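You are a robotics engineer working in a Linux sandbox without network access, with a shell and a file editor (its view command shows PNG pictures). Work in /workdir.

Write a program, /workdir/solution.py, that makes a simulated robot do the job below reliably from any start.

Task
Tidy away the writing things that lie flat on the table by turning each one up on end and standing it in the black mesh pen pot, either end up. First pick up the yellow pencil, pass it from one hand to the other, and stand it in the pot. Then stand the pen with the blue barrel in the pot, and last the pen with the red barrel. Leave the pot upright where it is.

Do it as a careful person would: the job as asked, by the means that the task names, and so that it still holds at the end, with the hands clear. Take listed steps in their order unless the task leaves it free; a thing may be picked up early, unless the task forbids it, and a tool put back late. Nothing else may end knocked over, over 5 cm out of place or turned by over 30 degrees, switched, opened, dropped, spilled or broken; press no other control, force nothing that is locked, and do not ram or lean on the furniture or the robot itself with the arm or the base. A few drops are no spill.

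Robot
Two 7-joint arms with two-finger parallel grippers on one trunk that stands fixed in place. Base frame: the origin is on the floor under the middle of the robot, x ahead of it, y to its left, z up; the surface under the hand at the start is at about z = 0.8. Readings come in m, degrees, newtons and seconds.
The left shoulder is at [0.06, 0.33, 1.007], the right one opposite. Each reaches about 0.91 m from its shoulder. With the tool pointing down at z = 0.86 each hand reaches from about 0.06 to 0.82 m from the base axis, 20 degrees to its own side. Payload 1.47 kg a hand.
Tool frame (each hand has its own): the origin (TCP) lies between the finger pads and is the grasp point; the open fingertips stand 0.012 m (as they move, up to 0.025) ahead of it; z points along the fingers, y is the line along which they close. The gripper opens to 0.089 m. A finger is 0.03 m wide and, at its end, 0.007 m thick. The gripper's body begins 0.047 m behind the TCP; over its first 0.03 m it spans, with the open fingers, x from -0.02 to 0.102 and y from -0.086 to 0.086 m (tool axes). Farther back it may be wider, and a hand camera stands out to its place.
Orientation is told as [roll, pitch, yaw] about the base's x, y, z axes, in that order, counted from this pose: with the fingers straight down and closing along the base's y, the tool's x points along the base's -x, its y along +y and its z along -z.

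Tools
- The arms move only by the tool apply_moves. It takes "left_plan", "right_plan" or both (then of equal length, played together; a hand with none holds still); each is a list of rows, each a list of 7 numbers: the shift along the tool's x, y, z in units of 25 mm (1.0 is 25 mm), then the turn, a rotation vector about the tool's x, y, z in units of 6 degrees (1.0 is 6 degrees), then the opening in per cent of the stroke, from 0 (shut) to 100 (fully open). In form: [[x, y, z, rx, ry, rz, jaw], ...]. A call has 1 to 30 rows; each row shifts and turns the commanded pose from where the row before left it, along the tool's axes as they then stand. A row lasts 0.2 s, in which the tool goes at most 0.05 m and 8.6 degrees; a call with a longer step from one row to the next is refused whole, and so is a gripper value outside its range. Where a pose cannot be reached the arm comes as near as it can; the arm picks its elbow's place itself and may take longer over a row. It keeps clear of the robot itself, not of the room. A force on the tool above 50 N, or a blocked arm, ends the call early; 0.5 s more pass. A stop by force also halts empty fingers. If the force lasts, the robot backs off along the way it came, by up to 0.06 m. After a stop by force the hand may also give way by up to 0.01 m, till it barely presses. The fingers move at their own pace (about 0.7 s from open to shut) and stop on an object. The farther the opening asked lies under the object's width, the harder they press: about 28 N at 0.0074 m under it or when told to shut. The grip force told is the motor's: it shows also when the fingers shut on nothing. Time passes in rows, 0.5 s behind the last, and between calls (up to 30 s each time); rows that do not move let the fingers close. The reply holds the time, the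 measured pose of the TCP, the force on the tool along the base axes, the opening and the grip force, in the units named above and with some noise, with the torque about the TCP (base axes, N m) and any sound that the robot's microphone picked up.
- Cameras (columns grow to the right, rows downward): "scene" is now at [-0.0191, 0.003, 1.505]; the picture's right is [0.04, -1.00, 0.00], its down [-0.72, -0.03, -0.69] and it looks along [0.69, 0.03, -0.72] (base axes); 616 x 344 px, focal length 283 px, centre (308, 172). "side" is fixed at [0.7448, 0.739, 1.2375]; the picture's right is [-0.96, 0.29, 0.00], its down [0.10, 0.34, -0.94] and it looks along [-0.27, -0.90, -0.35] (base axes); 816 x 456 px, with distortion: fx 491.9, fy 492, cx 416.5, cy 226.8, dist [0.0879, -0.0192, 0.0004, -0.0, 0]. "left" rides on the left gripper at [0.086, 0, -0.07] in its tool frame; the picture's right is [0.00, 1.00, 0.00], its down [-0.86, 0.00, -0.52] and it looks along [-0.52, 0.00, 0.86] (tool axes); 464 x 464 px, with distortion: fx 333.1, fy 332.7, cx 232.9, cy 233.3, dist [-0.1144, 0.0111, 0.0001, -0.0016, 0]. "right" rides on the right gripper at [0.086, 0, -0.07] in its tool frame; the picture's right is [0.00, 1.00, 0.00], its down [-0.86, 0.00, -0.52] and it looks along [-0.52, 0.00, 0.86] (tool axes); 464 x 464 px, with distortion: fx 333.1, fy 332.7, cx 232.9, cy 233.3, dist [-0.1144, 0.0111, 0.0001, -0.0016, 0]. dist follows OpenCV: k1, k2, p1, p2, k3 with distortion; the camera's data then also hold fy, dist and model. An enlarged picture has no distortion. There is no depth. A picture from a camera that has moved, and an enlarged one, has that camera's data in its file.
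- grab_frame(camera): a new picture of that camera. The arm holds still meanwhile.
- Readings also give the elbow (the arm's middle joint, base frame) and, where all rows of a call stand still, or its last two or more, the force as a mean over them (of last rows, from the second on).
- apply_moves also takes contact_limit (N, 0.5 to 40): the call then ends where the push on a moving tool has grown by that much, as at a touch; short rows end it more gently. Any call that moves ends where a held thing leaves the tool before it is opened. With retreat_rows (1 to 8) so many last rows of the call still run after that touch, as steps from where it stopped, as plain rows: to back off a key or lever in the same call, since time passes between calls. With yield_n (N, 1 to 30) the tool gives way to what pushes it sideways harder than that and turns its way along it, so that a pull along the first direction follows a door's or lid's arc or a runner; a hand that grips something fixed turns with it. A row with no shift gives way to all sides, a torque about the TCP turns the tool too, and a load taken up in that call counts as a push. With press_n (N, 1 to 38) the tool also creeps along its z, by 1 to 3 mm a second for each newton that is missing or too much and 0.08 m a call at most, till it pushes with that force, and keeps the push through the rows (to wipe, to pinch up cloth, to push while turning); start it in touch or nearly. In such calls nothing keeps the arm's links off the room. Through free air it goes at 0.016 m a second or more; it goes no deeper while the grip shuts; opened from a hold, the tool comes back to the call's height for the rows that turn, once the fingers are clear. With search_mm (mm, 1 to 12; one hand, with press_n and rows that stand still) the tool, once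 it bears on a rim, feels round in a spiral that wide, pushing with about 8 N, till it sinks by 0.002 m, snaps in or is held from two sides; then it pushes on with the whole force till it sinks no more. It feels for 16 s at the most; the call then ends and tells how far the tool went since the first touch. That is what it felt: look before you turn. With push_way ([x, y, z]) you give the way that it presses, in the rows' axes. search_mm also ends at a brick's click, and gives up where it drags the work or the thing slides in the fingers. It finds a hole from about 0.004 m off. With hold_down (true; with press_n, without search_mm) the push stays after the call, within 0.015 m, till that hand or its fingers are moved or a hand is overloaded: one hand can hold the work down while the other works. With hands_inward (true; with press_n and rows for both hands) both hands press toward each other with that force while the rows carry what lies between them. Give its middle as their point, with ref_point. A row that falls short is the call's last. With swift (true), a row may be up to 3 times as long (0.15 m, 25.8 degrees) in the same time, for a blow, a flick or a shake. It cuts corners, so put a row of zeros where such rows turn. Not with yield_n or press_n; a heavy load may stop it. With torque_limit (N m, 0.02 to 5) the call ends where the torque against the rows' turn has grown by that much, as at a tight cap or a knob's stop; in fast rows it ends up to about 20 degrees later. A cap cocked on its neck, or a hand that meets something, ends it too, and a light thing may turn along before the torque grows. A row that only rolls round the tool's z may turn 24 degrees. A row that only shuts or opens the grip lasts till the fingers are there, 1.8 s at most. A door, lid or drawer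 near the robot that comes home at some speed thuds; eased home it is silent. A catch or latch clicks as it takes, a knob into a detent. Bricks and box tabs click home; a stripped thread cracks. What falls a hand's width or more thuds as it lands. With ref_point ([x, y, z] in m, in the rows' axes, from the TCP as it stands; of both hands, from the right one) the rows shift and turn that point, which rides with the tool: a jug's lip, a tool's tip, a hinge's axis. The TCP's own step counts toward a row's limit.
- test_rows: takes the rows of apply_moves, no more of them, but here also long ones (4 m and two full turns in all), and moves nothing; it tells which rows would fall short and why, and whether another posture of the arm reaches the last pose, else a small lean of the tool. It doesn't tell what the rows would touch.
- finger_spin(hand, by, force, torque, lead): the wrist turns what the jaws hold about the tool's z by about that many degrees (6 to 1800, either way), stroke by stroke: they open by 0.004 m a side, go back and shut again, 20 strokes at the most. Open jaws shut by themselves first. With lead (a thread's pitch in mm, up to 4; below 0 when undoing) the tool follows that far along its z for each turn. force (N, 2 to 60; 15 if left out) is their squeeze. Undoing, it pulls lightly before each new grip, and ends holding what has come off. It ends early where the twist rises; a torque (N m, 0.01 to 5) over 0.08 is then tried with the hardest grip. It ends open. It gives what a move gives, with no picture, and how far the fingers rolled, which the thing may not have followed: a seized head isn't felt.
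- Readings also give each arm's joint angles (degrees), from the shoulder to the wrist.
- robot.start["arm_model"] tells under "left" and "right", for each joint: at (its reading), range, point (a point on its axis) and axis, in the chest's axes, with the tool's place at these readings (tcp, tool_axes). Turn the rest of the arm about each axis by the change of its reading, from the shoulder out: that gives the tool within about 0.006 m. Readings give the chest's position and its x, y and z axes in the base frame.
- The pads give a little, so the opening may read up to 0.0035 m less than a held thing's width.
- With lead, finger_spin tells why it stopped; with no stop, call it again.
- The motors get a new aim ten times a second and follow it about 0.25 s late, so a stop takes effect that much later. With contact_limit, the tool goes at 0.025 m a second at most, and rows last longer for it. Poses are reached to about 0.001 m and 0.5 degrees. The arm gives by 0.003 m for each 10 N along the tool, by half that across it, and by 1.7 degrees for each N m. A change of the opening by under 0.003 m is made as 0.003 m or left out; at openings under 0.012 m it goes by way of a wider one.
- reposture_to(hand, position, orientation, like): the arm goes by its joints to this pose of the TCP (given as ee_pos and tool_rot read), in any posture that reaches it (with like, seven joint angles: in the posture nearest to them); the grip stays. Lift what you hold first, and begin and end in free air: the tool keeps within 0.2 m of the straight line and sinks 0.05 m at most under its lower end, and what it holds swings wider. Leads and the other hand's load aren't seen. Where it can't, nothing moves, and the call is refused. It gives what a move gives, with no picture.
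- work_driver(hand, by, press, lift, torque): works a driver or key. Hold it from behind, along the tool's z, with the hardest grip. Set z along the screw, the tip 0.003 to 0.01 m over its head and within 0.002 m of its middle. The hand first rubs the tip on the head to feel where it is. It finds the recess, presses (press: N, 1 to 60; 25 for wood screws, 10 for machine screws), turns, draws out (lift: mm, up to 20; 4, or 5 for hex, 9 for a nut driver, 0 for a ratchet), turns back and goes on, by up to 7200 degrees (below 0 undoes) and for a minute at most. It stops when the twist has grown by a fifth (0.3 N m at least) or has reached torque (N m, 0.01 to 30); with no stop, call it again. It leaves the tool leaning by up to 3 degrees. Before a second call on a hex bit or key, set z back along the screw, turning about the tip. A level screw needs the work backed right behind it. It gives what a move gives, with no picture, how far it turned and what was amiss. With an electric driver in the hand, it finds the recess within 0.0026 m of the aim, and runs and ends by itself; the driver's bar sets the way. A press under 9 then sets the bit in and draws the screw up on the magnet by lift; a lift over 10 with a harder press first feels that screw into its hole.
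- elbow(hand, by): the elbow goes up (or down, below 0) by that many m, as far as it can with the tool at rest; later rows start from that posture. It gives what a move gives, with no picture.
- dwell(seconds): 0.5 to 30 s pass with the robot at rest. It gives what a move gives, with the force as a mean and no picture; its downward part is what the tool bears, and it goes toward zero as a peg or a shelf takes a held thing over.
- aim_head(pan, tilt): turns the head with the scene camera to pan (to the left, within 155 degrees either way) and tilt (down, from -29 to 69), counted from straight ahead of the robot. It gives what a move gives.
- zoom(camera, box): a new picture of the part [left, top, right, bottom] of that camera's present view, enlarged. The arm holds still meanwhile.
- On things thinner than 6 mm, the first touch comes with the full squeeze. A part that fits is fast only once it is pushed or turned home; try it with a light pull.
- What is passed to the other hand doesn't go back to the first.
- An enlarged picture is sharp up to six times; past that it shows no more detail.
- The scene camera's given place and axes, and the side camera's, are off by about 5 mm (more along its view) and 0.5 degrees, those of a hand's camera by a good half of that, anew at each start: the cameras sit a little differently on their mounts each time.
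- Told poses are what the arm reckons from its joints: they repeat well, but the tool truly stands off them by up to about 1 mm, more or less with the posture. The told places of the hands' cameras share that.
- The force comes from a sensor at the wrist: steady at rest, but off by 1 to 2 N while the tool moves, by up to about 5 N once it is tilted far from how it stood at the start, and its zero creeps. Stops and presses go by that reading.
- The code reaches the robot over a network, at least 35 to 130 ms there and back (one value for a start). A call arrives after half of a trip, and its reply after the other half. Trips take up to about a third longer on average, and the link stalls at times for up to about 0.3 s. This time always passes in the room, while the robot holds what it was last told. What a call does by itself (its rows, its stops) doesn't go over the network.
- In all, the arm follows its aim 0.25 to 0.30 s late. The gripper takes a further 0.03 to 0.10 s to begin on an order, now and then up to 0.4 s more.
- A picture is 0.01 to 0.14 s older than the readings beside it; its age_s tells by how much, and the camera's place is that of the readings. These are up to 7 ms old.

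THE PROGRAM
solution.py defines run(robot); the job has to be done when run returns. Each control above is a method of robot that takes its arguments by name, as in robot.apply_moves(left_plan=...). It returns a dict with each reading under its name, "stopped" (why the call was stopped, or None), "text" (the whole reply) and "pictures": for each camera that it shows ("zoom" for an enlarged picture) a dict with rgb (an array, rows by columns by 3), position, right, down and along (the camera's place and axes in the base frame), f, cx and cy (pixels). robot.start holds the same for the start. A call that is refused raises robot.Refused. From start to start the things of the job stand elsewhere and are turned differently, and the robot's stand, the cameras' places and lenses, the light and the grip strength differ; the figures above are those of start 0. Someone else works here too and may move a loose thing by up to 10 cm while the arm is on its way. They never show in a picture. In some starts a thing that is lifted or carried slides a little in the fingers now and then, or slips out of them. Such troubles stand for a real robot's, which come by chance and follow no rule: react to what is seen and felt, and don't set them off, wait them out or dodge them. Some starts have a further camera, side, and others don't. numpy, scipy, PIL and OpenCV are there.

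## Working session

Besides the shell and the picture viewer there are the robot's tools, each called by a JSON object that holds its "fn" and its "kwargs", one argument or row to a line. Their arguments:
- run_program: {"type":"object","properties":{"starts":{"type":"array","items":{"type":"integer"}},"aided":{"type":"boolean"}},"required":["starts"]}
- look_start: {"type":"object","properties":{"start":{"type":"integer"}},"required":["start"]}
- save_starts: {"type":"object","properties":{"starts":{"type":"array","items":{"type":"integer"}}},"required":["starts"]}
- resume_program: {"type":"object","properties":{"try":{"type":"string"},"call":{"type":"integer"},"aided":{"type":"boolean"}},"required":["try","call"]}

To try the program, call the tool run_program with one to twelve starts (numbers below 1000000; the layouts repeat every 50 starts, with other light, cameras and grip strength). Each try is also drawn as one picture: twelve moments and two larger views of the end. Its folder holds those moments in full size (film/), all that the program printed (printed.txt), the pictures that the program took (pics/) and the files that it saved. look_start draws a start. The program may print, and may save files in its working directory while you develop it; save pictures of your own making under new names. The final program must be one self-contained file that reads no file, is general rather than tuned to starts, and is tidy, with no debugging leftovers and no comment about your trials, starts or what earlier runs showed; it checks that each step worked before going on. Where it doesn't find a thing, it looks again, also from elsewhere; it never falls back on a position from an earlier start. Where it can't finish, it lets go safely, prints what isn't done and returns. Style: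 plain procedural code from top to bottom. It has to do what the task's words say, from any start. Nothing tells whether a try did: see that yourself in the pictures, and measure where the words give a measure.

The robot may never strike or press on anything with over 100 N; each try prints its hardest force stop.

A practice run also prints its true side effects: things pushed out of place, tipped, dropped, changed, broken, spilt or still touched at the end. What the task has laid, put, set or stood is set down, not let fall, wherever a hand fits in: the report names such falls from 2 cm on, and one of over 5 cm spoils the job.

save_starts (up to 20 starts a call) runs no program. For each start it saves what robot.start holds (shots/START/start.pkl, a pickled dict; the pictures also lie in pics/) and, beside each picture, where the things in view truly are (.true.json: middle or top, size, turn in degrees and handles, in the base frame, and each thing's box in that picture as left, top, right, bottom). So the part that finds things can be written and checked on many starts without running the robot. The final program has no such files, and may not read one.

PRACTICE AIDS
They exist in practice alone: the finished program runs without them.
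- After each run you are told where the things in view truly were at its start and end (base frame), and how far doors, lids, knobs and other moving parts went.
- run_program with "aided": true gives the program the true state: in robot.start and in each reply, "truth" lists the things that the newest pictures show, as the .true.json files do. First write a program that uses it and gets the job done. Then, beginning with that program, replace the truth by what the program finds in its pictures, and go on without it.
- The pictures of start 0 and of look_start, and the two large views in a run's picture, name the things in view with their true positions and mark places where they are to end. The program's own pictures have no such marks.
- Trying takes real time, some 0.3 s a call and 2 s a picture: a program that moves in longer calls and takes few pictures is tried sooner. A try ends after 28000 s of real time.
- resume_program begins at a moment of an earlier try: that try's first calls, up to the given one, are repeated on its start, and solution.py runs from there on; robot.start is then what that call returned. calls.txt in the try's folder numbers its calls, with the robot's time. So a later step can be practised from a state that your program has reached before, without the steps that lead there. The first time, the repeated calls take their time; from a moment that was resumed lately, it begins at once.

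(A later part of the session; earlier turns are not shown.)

```bash
cd /workdir && wc -l src/*.py && cat src/00_head.py src/10_see.py
```

```text
  106 src/00_head.py
  244 src/10_see.py
  335 src/20_plan.py
  484 src/30_act.py
 1169 total
"""Stand the pencil (passed from hand to hand), the blue pen and the red pen in the mesh pot.

A writing thing is called a stick here; its pose is its middle and the way to its point.
It is gripped near one end by a tilted hand, with its long part in view of the hand's camera.
Half a turn of the wrist then hangs it upright, so that it can be lowered into the pot.
Lengths are in m; angles are in degrees unless they come from np.radians.
"""
import itertools

import cv2
import numpy as np
from scipy.spatial.transform import Rotation

TABLE_Z = 0.8
UP = np.array([0.0, 0.0, 1.0])
TOOL_DOWN = np.diag([-1.0, 1.0, -1.0])
SIDE = {"left": 1.0, "right": -1.0}
OTHER = {"left": "right", "right": "left"}

STROKE = 0.089
FINGER_END = 0.025
FINGER_HALF = 0.015
FINGER_THICK = 0.007
PAD_CORNER = np.array([-0.01, 0.0, 0.02])           # about where the pads hold a stick
CAMERA_PLACE = np.array([0.086, 0.0, -0.07])
CAMERA_TILT = 31
CAMERA_CLEAR_VIEW = np.array([-0.4, 0.0, 0.92])     # from a hand's camera, past the fingertips

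POT_RADIUS = 0.039
POT_HEIGHT = 0.098
POT_FLOOR = 0.004

ELBOW_STRAIGHT = 35                     # the elbow joint's angle when the arm is all but stretched
BOX_MARGIN = 0.02                       # kept round tall things, whose place is known only roughly
TILTS = {25: 0.5, 35: 0.0, 45: 0.3}     # tilts of the hand against a stick, and their costs
TAKE_DEPTH = 0.012                      # how deep the taking hand's pads reach round the pencil
TAKE_OPENING = 0.032
LET_GO = 0.020                          # the opening that frees a stick in the pot
SET_GAPS = (0.005, 0.010)               # between a stick's foot and the pot's floor as it is let go
HOVER = POT_HEIGHT + 0.015              # the way down from over the rim
RAKE_OPENING = 0.05
RAKE_STROKE = 0.08
DETOUR_COST = 6.0                       # of moving a stick into the open before gripping it

# Ways to set a stick in the pot: how far from the middle it meets the floor and the rim's level,
# both counted the way it leans, and the cost. The first ones lean it on the rim, where it stays put.
SETTINGS = np.array([(0.008, 0.029, 0.0), (0.016, 0.029, 0.3), (0.023, 0.029, 0.8),
                     (-0.005, 0.005, 1.5), (-0.022, -0.016, 2.0)])

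# The desk's cluttered ends, as boxes (lowest and highest corner) that the arms stay out of.
DESK_ENDS = [np.array([[0.2, 0.66, TABLE_Z], [1.2, 1.2, TABLE_Z + 0.24]]),
             np.array([[0.2, -1.2, TABLE_Z], [1.2, -0.6, TABLE_Z + 0.1]])]

# Stretches along each stick, counted from its middle toward its point: its ends, the coloured
# barrel and the black rubber. "holds" are the places, near either end, where it is gripped.
# "edge" is the share of its full colour below which the barrel is taken to have ended.
PEN = {"radius": 0.005, "ends": (-0.072, 0.065), "barrel": (-0.063, 0.014),
       "rubber": (0.016, 0.050), "holds": (-0.050, 0.041), "edge": 0.33}
STICKS = {
    "pencil": {"radius": 0.004, "ends": (-0.086, 0.086), "barrel": (-0.062, 0.072),
               "ferrule": -0.069, "cone": 0.076, "holds": (-0.052, 0.055), "edge": 0.52},
    "blue pen": PEN,
    "red pen": PEN,
}


# ---------------------------------------------------------------- geometry

def unit(v):
    return v / np.maximum(np.linalg.norm(v, axis=-1, keepdims=True), 1e-9)


def level(angle):
    """Horizontal unit vectors at these angles (radians) from straight ahead."""
    return np.stack([np.cos(angle), np.sin(angle), np.zeros_like(angle)], axis=-1)


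def turn(axis, degrees):
    """Rotation matrices about the x, y or z axis."""
    vectors = np.radians(degrees)[..., None] * np.eye(3)["xyz".index(axis)]
    return Rotation.from_rotvec(vectors).as_matrix()


def turned(matrices, vectors):
    return np.einsum("...ij,...j->...i", matrices, vectors)


def every(*choices):
    """All combinations of the choices, one to a row."""
    return np.stack(np.meshgrid(*choices, indexing="ij"), axis=-1).reshape(-1, len(choices))


def climb(score, guesses, step, keep=3):
    """Refine the best few guesses on ever finer grids; return the winner and its score."""
    scores = np.concatenate([score(guesses[i:i + 2000]) for i in range(0, len(guesses), 2000)])
    around = every(*[(0, -1, 1, -0.5, 0.5)] * len(step)) * step
    results = []
    for best in guesses[np.argsort(-scores)[:keep]]:
        for scale in (1, 1, 0.5, 0.5, 0.25, 0.12):
            near = best + around * scale
            values = score(near)
            best = near[values.argmax()]
        results.append((best, values.max()))
    return max(results, key=lambda result: result[1])


# ---------------------------------------------------------------- pictures

def project(view, points):
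    """Pixel columns and rows of points in the base frame."""
    seen = (points - view["position"]) @ np.array([view["right"], view["down"], view["along"]]).T
    depth = np.maximum(seen[..., 2], 1e-3)
    return (view["cx"] + view["f"] * seen[..., 0] / depth,
            view["cy"] + view["f"] * seen[..., 1] / depth)


def on_level(view, columns, rows, height):
    """Where the rays through these pixels come down to a height."""
    rays = (np.outer(columns - view["cx"], view["right"]) + np.outer(rows - view["cy"], view["down"])
            + view["f"] * view["along"])
    return view["position"] + rays * ((height - view["position"][2]) / np.minimum(rays[:, 2:], -1))


def sample(view, layer, points):
    """A layer's values at the points; NaN outside the picture."""
    columns, rows = (a.reshape(len(points), -1).astype(np.float32) for a in project(view, points))
    values = cv2.remap(view[layer], columns, rows, cv2.INTER_LINEAR, borderValue=np.nan)
    return values.reshape(points.shape[:-1])


def with_layers(picture):
    """The picture with layers that tell how much each pixel has of each thing's colour."""
    red, green, blue = cv2.split(cv2.GaussianBlur(picture["rgb"].astype(np.float32), (0, 0), 0.7))
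    total = red + green + blue + 30
    most, least = np.max([red, green, blue], axis=0) + 12, np.min([red, green, blue], axis=0) + 12
    redness = (red - (green + blue) / 2) / total
    desk = redness[(redness > 0.1) & (np.abs(green - blue) < 0.06 * total)]
    desk_redness = np.median(desk) if len(desk) > 0.1 * redness.size else 0.22
    yellowness = (np.minimum(red, green) - blue) / total
    return {**picture,
            "pencil": np.clip((yellowness - 0.04) / 0.18, 0, 1),
            "blue pen": np.clip(((blue - np.maximum(red, 1.3 * green)) / total + 0.02) / 0.18, 0, 1),
            "red pen": np.clip((redness - np.float32(desk_redness) - 3 * np.maximum(yellowness - 0.05, 0)) / 0.18, -0.2, 1.5),
            "teal": (np.minimum(green, blue) - red) / total,
            "black": 1.5 * least / most - np.log(most),
            "redness": redness}


def camera_shift(view, tcp, axes):
    """How far a hand's camera sits from its told place, from the outline of the open fingers."""
    outline, outward = [], []
    for side, t in itertools.product((-1, 1), np.linspace(0, 1, 12)):
        outline += [(0.0150, side * 0.0507, 0.006 - 0.010 * t), (0.0135, side * (0.0465 + 0.003 * t), 0.0112),
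                    (0.010 - 0.020 * t, side * 0.0444, 0.0108), (-0.0142, side * 0.0444, 0.006 - 0.020 * t)]
        outward += [(0, side, 0), (0.7, 0, 0.7), (0, -side, 0), (0, -side, 0)]
    outline, outward = tcp + np.array(outline) @ axes.T, np.array(outward) @ axes.T

    def score(shifts):
        points = outline - shifts[:, None]
        steps = [sample(view, "black", points - gap * outward) - sample(view, "black", points + gap * outward)
                 for gap in (0.0004, 0.001, 0.0025)]
        return np.nan_to_num(np.tanh(steps)).mean(axis=(0, 2))

    span = np.arange(-0.012, 0.0121, 0.002)
    best, value = climb(score, every(span, span, span), [0.0015] * 3, keep=5)
    note("camera", best, value)
    return best @ axes, value


def ridge(view, layer, points, across, radius, floor=-np.inf):
    """By how much a layer is higher on a rod, highlights and lettering apart, than on both sides of it."""
    def at(offsets):
        return np.max([sample(view, layer, points + offset * across) for offset in offsets], axis=0)

    half = radius * np.array([0.25, 0.6])
    beside = np.mean([at([radius + gap, -radius - gap]) for gap in (0.0005, 0.003)], axis=0)
    return (at(half) + at(-half)) / 2 - np.maximum(beside, floor)


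def stretch_seen(view, name, part, middles, ways):
    """How well the picture shows a stick's barrel or rubber at each pose: from about 0 to 1."""
    radius, (start, end) = STICKS[name]["radius"], STICKS[name][part]
    across = unit(np.cross(ways, middles - view["position"]))[:, None]
    skin = middles[:, None] + 0.8 * radius * np.cross(ways[:, None], across)
    gaps = np.array([0.001, 0.0025, 0.005])
    places = np.concatenate([np.linspace(start + 0.002, end - 0.002, 12),
                             start + gaps, end - gaps, start - gaps, end + gaps])
    weights = np.repeat([0.75 / 12, 0.25 / 6, -0.25 / 6], [12, 6, 6])
    seen = ridge(view, name if part == "barrel" else "black", skin + places[:, None] * ways[:, None], across, radius + 0.0007)
    return np.tanh(1.5 * np.maximum(np.nan_to_num(seen), 0)) @ weights


def find_lying(view, name):
    """The pose of a stick that lies on the table, or None."""
    height = TABLE_Z + STICKS[name]["radius"]
    start, end = STICKS[name]["barrel"]
    cell = 0.0025
    xs, ys = np.arange(0.2, 1.0, cell), np.arange(-0.65, 0.7, cell)
    grid = every(xs, ys, [height]).reshape(len(xs), len(ys), 3)
    colour = np.clip(np.nan_to_num(sample(view, name, grid)), 0, 1)
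    thin = cv2.morphologyEx(cv2.blur(colour, (3, 3)), cv2.MORPH_TOPHAT, np.ones((11, 11)))
    guesses = []
    for angle in np.radians(np.arange(0, 180, 5)):
        half = np.int32(np.round((end - start) / 2 / cell * level(angle)[1::-1]))
        bar = cv2.line(np.zeros((61, 61), np.float32), 30 - half, 30 + half, 1.0)
        along = cv2.filter2D(thin, -1, bar / bar.sum())
        for spot in grid[(along > 0.25) & (along == cv2.dilate(along, np.ones((21, 21))))]:
            guesses += [[*(spot - (start + end) / 2 * level(way))[:2], way] for way in (angle, angle + np.pi)]
    if not guesses:
        return None

    def poses(rows):
        return np.insert(rows[..., :2], 2, height, axis=-1), level(rows[..., 2])

    def score(rows):
        middles, ways = poses(rows)
        barrel = stretch_seen(view, name, "barrel", middles, ways)
        if "rubber" in STICKS[name]:
            rubber = stretch_seen(view, name, "rubber", middles, ways)
            return 0.6 * np.minimum(barrel, rubber) + 0.2 * (barrel + rubber)
        ferrule, cone = (sample(view, "redness", middles + STICKS[name][part] * ways + 0.003 * UP) for part in ("ferrule", "cone"))
        return barrel * (1 + np.clip(np.nan_to_num(cone - ferrule), -0.1, 0.1))

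    best, value = climb(score, np.array(guesses), [0.004, 0.004, 0.04], keep=5)
    note("lying", name, best, value)
    return poses(best) if value > 0.45 else None


def find_held(view, held, tcp, tool, side_view=None):
    """A held stick's pose in the tool frame, which may have slid or swung between the pads; or None.

    The pose is fitted to the barrel's two ends in the hand's own picture; in the fingers' shade the
    barrel may run on unseen. A picture from the side tells a swing from a slide."""
    name, middle, way = held
    stick = STICKS[name]
    camera = (view["position"] - tcp) @ tool
    ahead = np.sign(way @ [1, 0, 1])
    grip = (PAD_CORNER - middle) @ way

    def skin(middles, ways, places):
        facing = 0.8 * stick["radius"] * ahead * np.cross([0, 1, 0], ways)
        return (middles + facing)[..., None, :] + places[:, None] * ways[..., None, :]

    def bearing(points):
        return np.arctan2((points - camera)[..., 0], (points - camera)[..., 2])

    places = np.arange(-0.14, 0.14, 0.0005)
    shaded = ahead * (places - grip) < 0.02
    skews = np.linspace(-0.06, 0.06, 25)
    lines = skin(middle, way, places) * [1, 0, 1] + np.outer(skews, places - grip)[..., None] * [0, 1, 0]
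    colours = np.clip(ridge(view, name, tcp + lines @ tool.T, tool[:, 1], stick["radius"], floor=0), 0, 1)
    clearest = np.nansum(colours, axis=1).argmax()
    colour = colours[clearest]
    full = np.sort(np.nan_to_num(colour))[-60]
    gain = np.cumsum(np.nan_to_num(colour - full * np.where(shaded, 0.25, stick["edge"])))
    last = np.argmax(gain - np.minimum.accumulate(gain))
    first = last - np.argmin(gain[last::-1])
    seen = bearing(skin(middle, way, places[[first, last]]))
    weights = np.array([0.4, 1.0])[::int(ahead)] * np.isfinite(colour.take([first - 3, last + 3], mode="clip"))

    swings, slides = np.arange(-30, 30.1, 0.25), np.arange(-0.03, 0.0301, 0.0005)
    swing, slide = every(swings, slides).T
    ways = unit(turn("y", swing) @ (way * [1, 0, 1]) + [0, skews[clearest], 0])
    middles = (middle + grip * way) * [1, 0, 1] + (slide - grip)[:, None] * ways
    per_slide = (bearing(skin(middle, way, places[[first, last]] + ahead * 0.001)) - seen) / 0.001
    beyond = (bearing(skin(middles, ways, np.array(stick["barrel"]))) - seen) / per_slide
    misfit = np.abs(np.maximum(beyond, np.where(shaded[[first, last]], -0.004, -1))) @ weights
    cost = misfit + 0.25 * np.abs(slide) + 0.0004 * np.abs(swing)
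    likely = np.arange(len(swings)) * len(slides) + cost.reshape(len(swings), -1).argmin(axis=1)
    if side_view is not None:
        offsets = np.linspace(-0.006, 0.006, 13)[:, None, None] * np.cross([0, 1, 0], ways[likely])
        cost[likely] -= 0.1 * np.max([stretch_seen(side_view, name, "barrel", tcp + shifted @ tool.T, ways[likely] @ tool.T)
                                      for shifted in middles[likely] + offsets], axis=0)
    best = likely[cost[likely].argmin()]
    note("held", name, "full", full, "ends", places[[first, last]] - stick["barrel"], "swing", swing[best], "slide", slide[best], "skew", skews[clearest], "misfit", misfit[best], "cost", cost[best])
    return (name, middles[best], ways[best]) if full > 0.2 and misfit[best] < 0.008 else None


def find_standing(views, name, pot, least):
    """The pose of a stick that has its foot on the pot's floor and its top out of the rim, or None."""
    back, point = STICKS[name]["ends"]
    span = np.arange(-0.032, 0.033, 0.008)
    spots = every(span, span)
    spots = spots[np.linalg.norm(spots, axis=1) < 0.035]
    tops = np.vstack([spots, 0.033 * level(np.radians(np.arange(0, 360, 8)))[:, :2]])
    guesses = np.array([[*foot, *top] for foot in spots for top in tops])
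    found = []
    for sign, low in ((1, -back), (-1, point)):

        def poses(rows):
            feet = pot + np.insert(rows[..., :2], 2, POT_FLOOR, axis=-1)
            rising = unit(pot + np.insert(rows[..., 2:], 2, POT_HEIGHT, axis=-1) - feet)
            return feet + low * rising, sign * rising

        def score(rows):
            outside = np.maximum(np.linalg.norm(rows.reshape(-1, 2, 2), axis=2) - 0.036, 0).sum(axis=1)
            return np.mean([stretch_seen(view, name, "barrel", *poses(rows)) for view in views], axis=0) - 50 * outside

        best, value = climb(score, guesses, [0.004] * 4)
        found.append((value, poses(best)))
        note("standing", name, best, value)
    value, pose = max(found, key=lambda result: result[0])
    return pose if value > least else None


def pot_likeness(view, feet):
    """How well the picture shows the pot's dark rim and floor, for each place of the pot."""
    spokes = level(np.linspace(0, 2 * np.pi, 32, endpoint=False))
    rim = feet[:, None] + POT_RADIUS * spokes + (POT_HEIGHT - 0.003) * UP
    floor = feet[:, None] + POT_RADIUS * spokes + POT_FLOOR * UP
    across = unit(np.cross(np.cross(UP, spokes), rim - view["position"]))
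    across *= 1 + 0.6 * np.abs(across[..., 2:])

    def darker(inside, outside):
        return sample(view, "black", inside) - sample(view, "black", outside)

    rim_seen = np.mean([np.tanh(2 * darker(rim + side * 0.001 * across, rim + side * 0.0035 * across))
                        for side in (-1, 1)], axis=0)
    floor_seen = 0.7 * np.clip(darker(floor - 0.005 * spokes, floor + 0.008 * spokes), -0.3, 0.5)
    seen = np.hstack([rim_seen, floor_seen])
    return 2 * np.nansum(seen, axis=1) / np.maximum(np.isfinite(seen).sum(axis=1), 40)


def find_pot(view, near=None, within=0.0, least=0.5):
    """The middle of the pot's foot, or None. It is sought near a place, or all over the table."""
    if near is None:
        guesses = every(np.arange(0.3, 0.95, 0.006), np.arange(-0.45, 0.45, 0.006))
    else:
        span = np.arange(-within, within, 0.002)
        guesses = near[:2] + every(span, span)
    best, score = climb(lambda rows: pot_likeness(view, np.insert(rows, 2, TABLE_Z, axis=1)),
                        guesses, [0.003, 0.003], keep=10)
    note("pot", best, score)
    return np.append(best, TABLE_Z) if score > least else None


def find_lid(view):
    """The box (lowest and highest corner) round the teal case with its upright lid, or None."""
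    count, labels, stats, _ = cv2.connectedComponentsWithStats(
        cv2.morphologyEx(np.uint8(view["teal"] > 0.12), cv2.MORPH_OPEN, np.ones((5, 5), np.uint8)))
    if count < 2 or stats[1:, cv2.CC_STAT_AREA].max() < 500:
        return None
    rows, columns = np.nonzero(labels == 1 + stats[1:, cv2.CC_STAT_AREA].argmax())
    spots = on_level(view, columns, rows, TABLE_Z + 0.015)
    front = np.percentile(spots[:, 0], 2)
    rays = spots - view["position"]
    face = view["position"] + rays * (front - view["position"][0]) / rays[:, :1]
    return np.array([[front, face[:, 1].min(), TABLE_Z], [front + 0.3, face[:, 1].max(), face[:, 2].max()]])
```

```bash
cd /workdir && cat src/20_plan.py
```

```text
# ---------------------------------------------------------------- the arms and the room round them

def pose_of(job, hand):
    """The TCP and the tool's axes (as columns), from the latest readings."""
    rotation = Rotation.from_euler("xyz", job["now"][hand + "_tool_rot"], degrees=True)
    return np.array(job["now"][hand + "_ee_pos"]), rotation.as_matrix() @ TOOL_DOWN


def turn_needed(job, hand, tools):
    """The angle between the hand as it stands and each of these tool axes."""
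    return np.degrees(Rotation.from_matrix(pose_of(job, hand)[1].T @ tools).magnitude())


def arm_frames(job, hand, joints):
    """For rows of joint angles: each joint's point and axis, the TCP and the tool's axes."""
    model = job["arms"][hand]
    rotation = np.tile(np.array(job["now"]["chest axes"]).T, (len(joints), 1, 1))
    origin = np.array(job["now"]["chest position"])
    points, axes = [], []
    for angles, at, point, axis in zip(joints.T, model["at"], model["point"], model["axis"]):
        points.append(origin + rotation @ point)
        axes.append(rotation @ axis)
        rotation = rotation @ Rotation.from_rotvec(np.outer(angles - at, axis), degrees=True).as_matrix()
        origin = points[-1] - rotation @ point
    return (np.stack(points, axis=1), np.stack(axes, axis=1),
            origin + rotation @ model["tcp"], rotation @ np.array(model["tool_axes"]).T)


def postures(job, hand, tcps, tools):
    """Elbow-up joint angles for rows of tool poses, and how awkward each is (inf: out of reach)."""
    model = job["arms"][hand]
    low, high = np.array(model["range"]).T
    low[3] = ELBOW_STRAIGHT
    reach = tcps - 0.25 * tools[:, :, 2] - model["point"][0]
    rest = np.tile([0.0, 10.0, -15.0, 90.0, 0.0, 70.0, 0.0], (len(tcps), 1))
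    rest[:, 0] = 15 - SIDE[hand] * np.degrees(np.arctan2(reach[:, 1], reach[:, 0]))
    joints = rest.copy()
    for step in range(30):
        points, axes, tcp, tool = arm_frames(job, hand, joints)
        miss = np.hstack([tcps - tcp, 0.2 * (tools[:, :, 2] - tool[:, :, 2])])
        slopes = np.concatenate([np.cross(axes, tcp[:, None] - points),
                                 0.2 * np.cross(axes, tool[:, None, :, 2])], axis=2)
        jacobian = slopes.transpose(0, 2, 1)
        relax = np.radians(rest - joints) * (0.2 if step < 20 else 0.0)
        pull = np.linalg.solve(jacobian @ slopes + 1e-4 * np.eye(6), (miss - turned(jacobian, relax))[..., None])
        change = np.degrees(relax + turned(slopes, pull[..., 0]))
        change /= np.maximum(1, np.abs(change).max(axis=1, keepdims=True) / 20)
        joints = np.clip(joints + change, low, high)
    spin = np.arctan2(np.sum(np.cross(tool[:, :, 0], tools[:, :, 0]) * axes[:, 6], axis=1),
                      np.sum(tool[:, :, 0] * tools[:, :, 0], axis=1))
    joints[:, 6] = (joints[:, 6] + np.degrees(spin) + 180) % 360 - 180
    excess = [(ELBOW_STRAIGHT + 15 - joints[:, 3]) / 15, (joints[:, 3] - 150) / 10,
              (np.abs(joints[:, 4]) - 70) / 25, (30 - joints[:, 5]) / 12, (np.abs(joints[:, 6]) - 140) / 12]
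    strain = np.sum(np.maximum(excess, 0) ** 2, axis=0)
    return joints, np.where(np.linalg.norm(miss, axis=1) < 0.001, strain, np.inf)


def stick_points(name, middle, way):
    """Points along a stick, from its back end to its point."""
    return middle[..., None, :] + np.linspace(*STICKS[name]["ends"], 15)[:, None] * way[..., None, :]


def hand_balls(opening, held=None):
    """Balls (x, y, z, radius; tool frame) that fill out a hand up to the wrist, and what it holds."""
    balls = [(0.092, 0, -0.082, 0.021), (0.055, 0, -0.107, 0.012), (-0.042, 0, -0.101, 0.027),
             (0, 0, -0.165, 0.043), (0, 0, -0.205, 0.046), (0, 0, -0.245, 0.052)]
    for side in (-1, 1):
        pad = side * opening / 2
        balls += [(x, pad + side * 0.0035, z, 0.005) for x in (-0.011, 0, 0.011) for z in (0.021, 0.009, -0.006)]
        balls += [(0, pad + side * 0.007, 0.008, 0.007), (0, pad + side * 0.012, -0.021, 0.015),
                  (0, pad + side * 0.027, -0.035, 0.014), (0, pad + side * 0.042, -0.045, 0.012),
                  (0, side * 0.027, -0.068, 0.028), (0, 0, -0.068, 0.027),
                  (0, side * 0.020, -0.100, 0.034), (0, side * 0.010, -0.130, 0.039)]
    if held is not None:
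        balls += [(*point, STICKS[held[0]]["radius"]) for point in stick_points(*held)]
    return np.array(balls)


def fixed_distance(job, points):
    """Distance from the points to the pot's wall and to the boxes."""
    offset = points - job["pot"]
    distances = [np.hypot(np.linalg.norm(offset[..., :2], axis=-1) - POT_RADIUS,
                          np.maximum(offset[..., 2] - POT_HEIGHT, 0)) - 0.002]
    margin = BOX_MARGIN * np.clip(offset[..., 2] / 0.08, 0.1, 1)
    for low, high in job["boxes"]:
        outside = np.maximum(low - points, points - high)
        distances.append(np.linalg.norm(np.maximum(outside, 0), axis=-1) + np.minimum(outside.max(axis=-1), 0) - margin)
    return np.min(distances, axis=0)


def distance_to(name, middle, way, points):
    """Distance from the points to one stick."""
    nearest = middle + np.clip((points - middle) @ way, *STICKS[name]["ends"])[..., None] * way
    return np.linalg.norm(points - nearest, axis=-1) - STICKS[name]["radius"]


def stick_distance(job, points, but=None):
    """Distance from the points to the sticks that are not in a hand."""
    poses = {**job["lying"], **job["standing"]}
    distances = [distance_to(name, *pose, points) for name, pose in poses.items() if name != but]
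    return np.min([np.ones(points.shape[:-1]), *distances], axis=0)


def free_distance(job, points, but=None):
    return np.minimum(fixed_distance(job, points), stick_distance(job, points, but))


def assess(job, hand, tcps, tools, opening, held=None, but=None, in_transit=False):
    """For rows of tool poses: the arm's strain (inf: impossible), and the room round it and its load.

    In transit, the fingers keep off the table too, and everything keeps off the other hand."""
    joints, strain = postures(job, hand, tcps, tools)
    balls = hand_balls(opening, held)
    points = arm_frames(job, hand, joints)[0]
    forearm = points[:, None, 5] + np.linspace(0, 0.6, 4)[:, None] * (points[:, None, 3] - points[:, None, 5])
    centres = np.concatenate([tcps[:, None] + turned(tools[:, None], balls[:, :3]), forearm], axis=1)
    radii = np.append(balls[:, 3], [0.06] * 4)
    over_table = np.where((radii > 0.02) | in_transit, centres[..., 2] - TABLE_Z, np.inf)
    distances = np.minimum(fixed_distance(job, centres), over_table)
    if in_transit:
        other = OTHER[hand]
        tcp, tool = pose_of(job, other)
        balls = hand_balls(job["now"][other + "_gripper_width"], job["held"].get(other))
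        gaps = np.linalg.norm(centres[:, :, None] - tcp - balls[:, :3] @ tool.T, axis=-1) - balls[:, 3]
        distances = np.minimum(distances, gaps.min(axis=-1))
    room = (distances - radii).min(axis=1)
    return (np.where(room > 0.001, strain, np.inf),
            np.minimum(room, (stick_distance(job, centres, but) - radii).min(axis=1)))


def path_cost(job, hand, tcps, tools, offsets, opening, held=None, but=None):
    """The cost of each pose together with its way in, which leads through the offsets."""
    stations = np.concatenate([tcps + offset for offset in offsets])
    strain, room = assess(job, hand, stations, np.tile(tools, (len(offsets), 1, 1)), opening, held, but)
    return strain.reshape(len(offsets), -1).max(axis=0) + tightness(room.reshape(len(offsets), -1).min(axis=0))


def tightness(room):
    return 8 * np.exp(-room / 0.008)


# ---------------------------------------------------------------- choosing poses

def stick_frames(ahead, away):
    """Tool axes of an untilted hand: x along the stick's long part, z away from the hand."""
    ahead, away = np.broadcast_arrays(ahead, away)
    return np.stack([ahead, np.cross(away, ahead), away], axis=-1)


def grip_points(tilts, depths):
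    """Where a stick's axis crosses the pads (tool frame), so deep behind their foremost corner."""
    angles = np.radians(tilts)
    return np.stack([depths * np.sin(angles) - FINGER_HALF * np.clip(tilts / 15, -1, 1),
                     0 * angles, FINGER_END - depths * np.cos(angles)], axis=-1)


def in_tool(name, middle, way, tcp, tool):
    return name, (middle - tcp) @ tool, way @ tool


def long_part(held):
    """Of a held stick: the hand's tilt against it, and its far end in the tool frame."""
    name, middle, way = held
    back, point = (middle + end * way for end in STICKS[name]["ends"])
    foot, ahead = (point, way) if way @ [1, 0, 1] > 0 else (back, -way)
    return np.degrees(np.arctan2(ahead[2], ahead[0])), foot


def changing(job, hand, tools):
    """A small cost for turning the hand, so that a second look does not upset a good choice."""
    return np.minimum(turn_needed(job, hand, tools) / 30, 1.0)


def plan_stand(job, hand, held):
    """The best pose to stand a held stick in the pot. Early sticks lean away, out of the later ones' way."""
    tilt, foot = long_part(held)
    heading, bearing, setting, gap = every(SIDE[hand] * np.arange(-45, 91, 15), np.arange(0, 360, 30),
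                                           range(len(SETTINGS)), SET_GAPS).T
    at_floor, at_rim, price = SETTINGS[setting.astype(int)].T
    forward, outward = level(np.radians(heading)), level(np.radians(bearing))
    rising = unit((at_rim - at_floor)[:, None] * outward + (POT_HEIGHT - POT_FLOOR) * UP)
    frames = stick_frames(-rising, unit(np.cross(rising, np.cross(forward, rising))))
    tools = frames @ turn("y", tilt)
    spots = at_floor[:, None] * outward + (POT_FLOOR + gap)[:, None] * UP
    tcps = job["pot"] + spots - tools @ foot
    heights = np.linspace(0, HOVER, 5)[:, None] * UP
    body = tcps[:, None] + turned(tools[:, None], stick_points(*held))
    room = stick_distance(job, body[:, :, None] + np.linspace(0, HOVER, 12)[:, None] * UP).min(axis=(1, 2))
    to_come = len(STICKS) - 1 - len(job["standing"])
    cost = path_cost(job, hand, tcps, tools, heights, LET_GO) + 0.5 * tightness(room - STICKS[held[0]]["radius"])
    cost += price + 200 * (gap - SET_GAPS[0]) + 0.4 * to_come ** 2 * (1 - outward[:, 0]) + changing(job, hand, tools)
    cost += 3 * (fixed_distance(job, job["pot"] + 0.06 * outward + 0.15 * UP) < 0)
    for spot in job["blocked"]:
        cost += 4 * np.exp(-np.linalg.norm(spots - spot, axis=1) / 0.012)
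    best = cost.argmin()
    return {"cost": cost[best], "spot": spots[best], "frame": frames[best],
            "dbg": (heading[best], bearing[best], setting[best], 1000 * gap[best], room[best] - STICKS[held[0]]["radius"])}


def plan_grasp(job, hand, name, middle, way, tilt_costs, anyhow=False):
    """The best grip on a lying stick. With anyhow, it need only serve to shift it along the table."""
    stick = STICKS[name]
    rolls = (-8, -4, 0, 4, 8) if anyhow else (-4, 0, 4)
    inward = np.arange(-0.01, 0.1, 0.015) if anyhow else (0,)
    sign, tilt, roll, inward = every((1, -1), list(tilt_costs), rolls, inward).T
    places = np.where(sign > 0, *stick["holds"]) + sign * inward
    tools = stick_frames(sign[:, None] * way, -UP) @ turn("x", roll) @ turn("y", tilt)
    plans = []
    for play, price in ((0.018, 0.0), (0.010, 0.5)):
        opening = 2 * stick["radius"] + 0.002 + play
        depths = stick["radius"] - (opening / 2 + FINGER_THICK) * np.abs(np.sin(np.radians(roll)))
        tcps = middle + places[:, None] * way - turned(tools, grip_points(tilt, depths))
        cost = path_cost(job, hand, tcps, tools, [height * UP for height in (0, 0.03, 0.06)], opening, but=name)
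        cost += np.array([tilt_costs[t] for t in tilt]) + price + 0.3 * (sign < 0) + changing(job, hand, tools)
        cost += 6 * (1 - depths / stick["radius"])
        best = cost.argmin()
        plans.append({"cost": cost[best], "hand": hand, "tcp": tcps[best], "tool": tools[best],
                      "opening": opening, "kind": "shift" if anyhow else "grip", "way_out": UP,
                      "held": in_tool(name, middle, way, tcps[best], tools[best]),
                      "dbg": (sign[best], tilt[best], roll[best], inward[best], play)})
    return cheapest(plans)


def plan_rake(job, hand, name, middle, way):
    """The best way to draw a stick sideways into the open, with one finger set down behind it."""
    side, heading, tilt, place, behind = every((1, -1), np.arange(0, 360, 15), (-40, -30, -15, 15, 30, 45),
                                               (-0.04, 0, 0.04), (0.011, 0.015, 0.019)).T
    pulls = side[:, None] * np.cross(UP, way)
    tools = turn("z", heading) @ stick_frames(way, -UP) @ turn("y", tilt)
    far_pad = -np.sign(np.sum(tools[:, :, 1] * pulls, axis=1) + 1e-6) * RAKE_OPENING / 2
    corners = grip_points(tilt, 0.003) + np.outer(far_pad, [0, 1, 0])
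    touches = middle + place[:, None] * way
    tcps = touches - STICKS[name]["radius"] * UP - behind[:, None] * pulls - turned(tools, corners)
    balls = hand_balls(RAKE_OPENING)
    play = (distance_to(name, middle, way, tcps[:, None] + turned(tools[:, None], balls[:, :3])) - balls[:, 3]).min(axis=1)
    gain = crowding(job, hand, name, touches) - crowding(job, hand, name, touches + RAKE_STROKE * pulls)
    ways_out = tools[:, :, 2] / tools[:, 2:, 2]
    overhang = np.maximum(np.sum(ways_out * pulls, axis=1), 0)
    cost = 3 - gain + 3 * overhang ** 2 + 10 * np.abs(place) + changing(job, hand, tools)
    cost += np.where((play > 0.003) & (gain > 0), 0.2 * tightness(play), np.inf)
    fit = np.isfinite(cost)
    offsets = [0.06 * ways_out[fit], 0, RAKE_STROKE / 2 * pulls[fit], (RAKE_STROKE + 0.015) * pulls[fit]]
    cost[fit] += path_cost(job, hand, tcps[fit], tools[fit], offsets, RAKE_OPENING, but=name)
    best = cost.argmin()
    return {"cost": cost[best], "hand": hand, "tcp": tcps[best], "tool": tools[best], "opening": RAKE_OPENING,
            "kind": "rake", "way_out": ways_out[best], "stroke": RAKE_STROKE * pulls[best], "dbg": (side[best], heading[best], tilt[best], place[best], behind[best], play[best], gain[best])}


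def crowding(job, hand, name, spots):
    """How bad these spots are for gripping a stick: hemmed in, or too far from or near to the arm."""
    reach = np.linalg.norm((spots - job["arms"][hand]["point"][0])[..., :2], axis=-1)
    return 40 * (np.maximum(0.1 - free_distance(job, spots, name), 0)
                 + np.maximum(reach - 0.62, 0) + np.maximum(0.45 - spots[..., 0], 0))


def plan_lay(job, hand):
    """The pose that lays the held stick down in the open, where it is easy to grip anew."""
    held = name, middle, way = job["held"][hand]
    tcp, tool = pose_of(job, hand)
    x, y, heading = every(np.arange(0.48, 0.7, 0.05), SIDE[hand] * np.arange(-0.05, 0.26, 0.05), np.arange(0, 360, 30)).T
    middles = np.column_stack([x, y, 0 * x + TABLE_Z + STICKS[name]["radius"]])
    frames = stick_frames(level(np.radians(heading)), -UP)
    tools = frames @ turn("y", long_part(held)[0])
    tcps = middles - tools @ middle
    later = []
    for flip in (0, 180):
        grips = frames @ turn("z", flip)
        later.append(path_cost(job, hand, middles - 0.05 * grips[:, :, 0] + 0.025 * UP, grips @ turn("y", 35), [0], 0.03))
    cost = path_cost(job, hand, tcps, tools, [0, 0.05 * UP], 0.03, held) + np.min(later, axis=0)
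    cost += 5 * np.linalg.norm(tcps - tcp, axis=1) + turn_needed(job, hand, tools) / 90
    cost += crowding(job, hand, name, stick_points(name, middles, frames[:, :, 0])).max(axis=1)
    best = cost.argmin()
    return tcps[best], tools[best]


def plan_view(job, hand, target):
    """A pose from which the hand's camera looks steeply down at a point from close by."""
    heading, tilt, distance = every(np.arange(0, 360, 20), (-40, -25, -12, 0, 15, 30), (0.28, 0.35, 0.45)).T
    tools = stick_frames(level(np.radians(heading)), -UP) @ turn("y", tilt)
    tcps = target - turned(tools, CAMERA_PLACE + distance[:, None] * CAMERA_CLEAR_VIEW)
    strain, room = assess(job, hand, tcps, tools, STROKE)
    slant = np.linalg.norm((tools @ CAMERA_CLEAR_VIEW)[:, :2], axis=1)
    cost = (strain + tightness(room - 0.02) + 10 * distance + 4 * slant + turn_needed(job, hand, tools) / 180
            + 2 * np.linalg.norm(tcps - pose_of(job, hand)[0], axis=1))
    best = cost.argmin()
    return {"cost": cost[best], "hand": hand, "tcp": tcps[best], "tool": tools[best]}


def cheapest(plans):
    return min(plans, key=lambda plan: plan["cost"])


def standing_costs(job, hands, name):
    """For each hand and each tilt of its grip, how much harder it is to stand the stick than at best."""
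    costs = {hand: {} for hand in hands}
    for hand, tilt in itertools.product(hands, TILTS):
        way = turn("y", -tilt)[:, 0]
        middle = grip_points(tilt, STICKS[name]["radius"]) - STICKS[name]["holds"][0] * way
        costs[hand][tilt] = TILTS[tilt] + min(plan_stand(job, hand, (name, middle, way))["cost"], 50)
    least = min(min(by_tilt.values()) for by_tilt in costs.values())
    return {hand: {tilt: cost - least for tilt, cost in by_tilt.items()} for hand, by_tilt in costs.items()}


def taking_pose(name, middle, way, giver_tcp, giver_tool, tilts):
    """The pose that takes a stick by the end which the other hand leaves free, pads parallel to its pads."""
    toward = np.sign(np.sum((giver_tcp - middle) * way, axis=-1))
    ahead = toward[..., None] * way
    tools = stick_frames(ahead, np.cross(giver_tool[..., 1], ahead)) @ turn("y", tilts)
    places = np.where(toward > 0, *STICKS[name]["holds"])
    return middle + places[..., None] * way - turned(tools, grip_points(tilts, TAKE_DEPTH)), tools


def plan_pass(job, giver, tilt_costs):
    """Where the giving hand offers its stick, and at which tilt the other hand takes it."""
    held = name, middle, way = job["held"][giver]
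    x, y, z, heading, tilt = every((0.48, 0.56), (-0.15, 0, 0.15), TABLE_Z + np.array([0.08, 0.16]),
                                   -SIDE[giver] * np.array([70, 90, 110]), list(tilt_costs)).T
    middles = np.column_stack([x, y, z])
    tools = stick_frames(level(np.radians(heading)), -UP) @ turn("y", long_part(held)[0])
    tcps = middles - tools @ middle
    taker_tcps, taker_tools = taking_pose(name, middles, tools @ way, tcps, tools, tilt)
    balls = hand_balls(TAKE_OPENING)
    between = ((tcps[:, None] + turned(tools[:, None], balls[:, :3]))[:, None]
               - (taker_tcps[:, None] + turned(taker_tools[:, None], balls[:, :3]))[:, :, None])
    room = (np.linalg.norm(between, axis=-1) - balls[:, 3] - balls[:, 3, None]).min(axis=(1, 2))
    cost = (path_cost(job, giver, tcps, tools, [0, -0.06 * tools[:, :, 2]], TAKE_OPENING, held)
            + path_cost(job, OTHER[giver], taker_tcps, taker_tools, [0, -0.06 * taker_tools[:, :, 2]], TAKE_OPENING)
            + tightness(room) + np.array([tilt_costs[t] for t in tilt]) + 5 * (z - TABLE_Z) + np.abs(y)
            + np.exp(-free_distance(job, stick_points(name, middles, tools @ way) * [1, 1, 0]
                                    + TABLE_Z * UP).min(axis=1) / 0.04))
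    best = cost.argmin()
    return {"cost": cost[best], "tcp": tcps[best], "tool": tools[best], "tilt": tilt[best],
            "dbg": (x[best], y[best], z[best], heading[best], tilt[best], room[best])}
```

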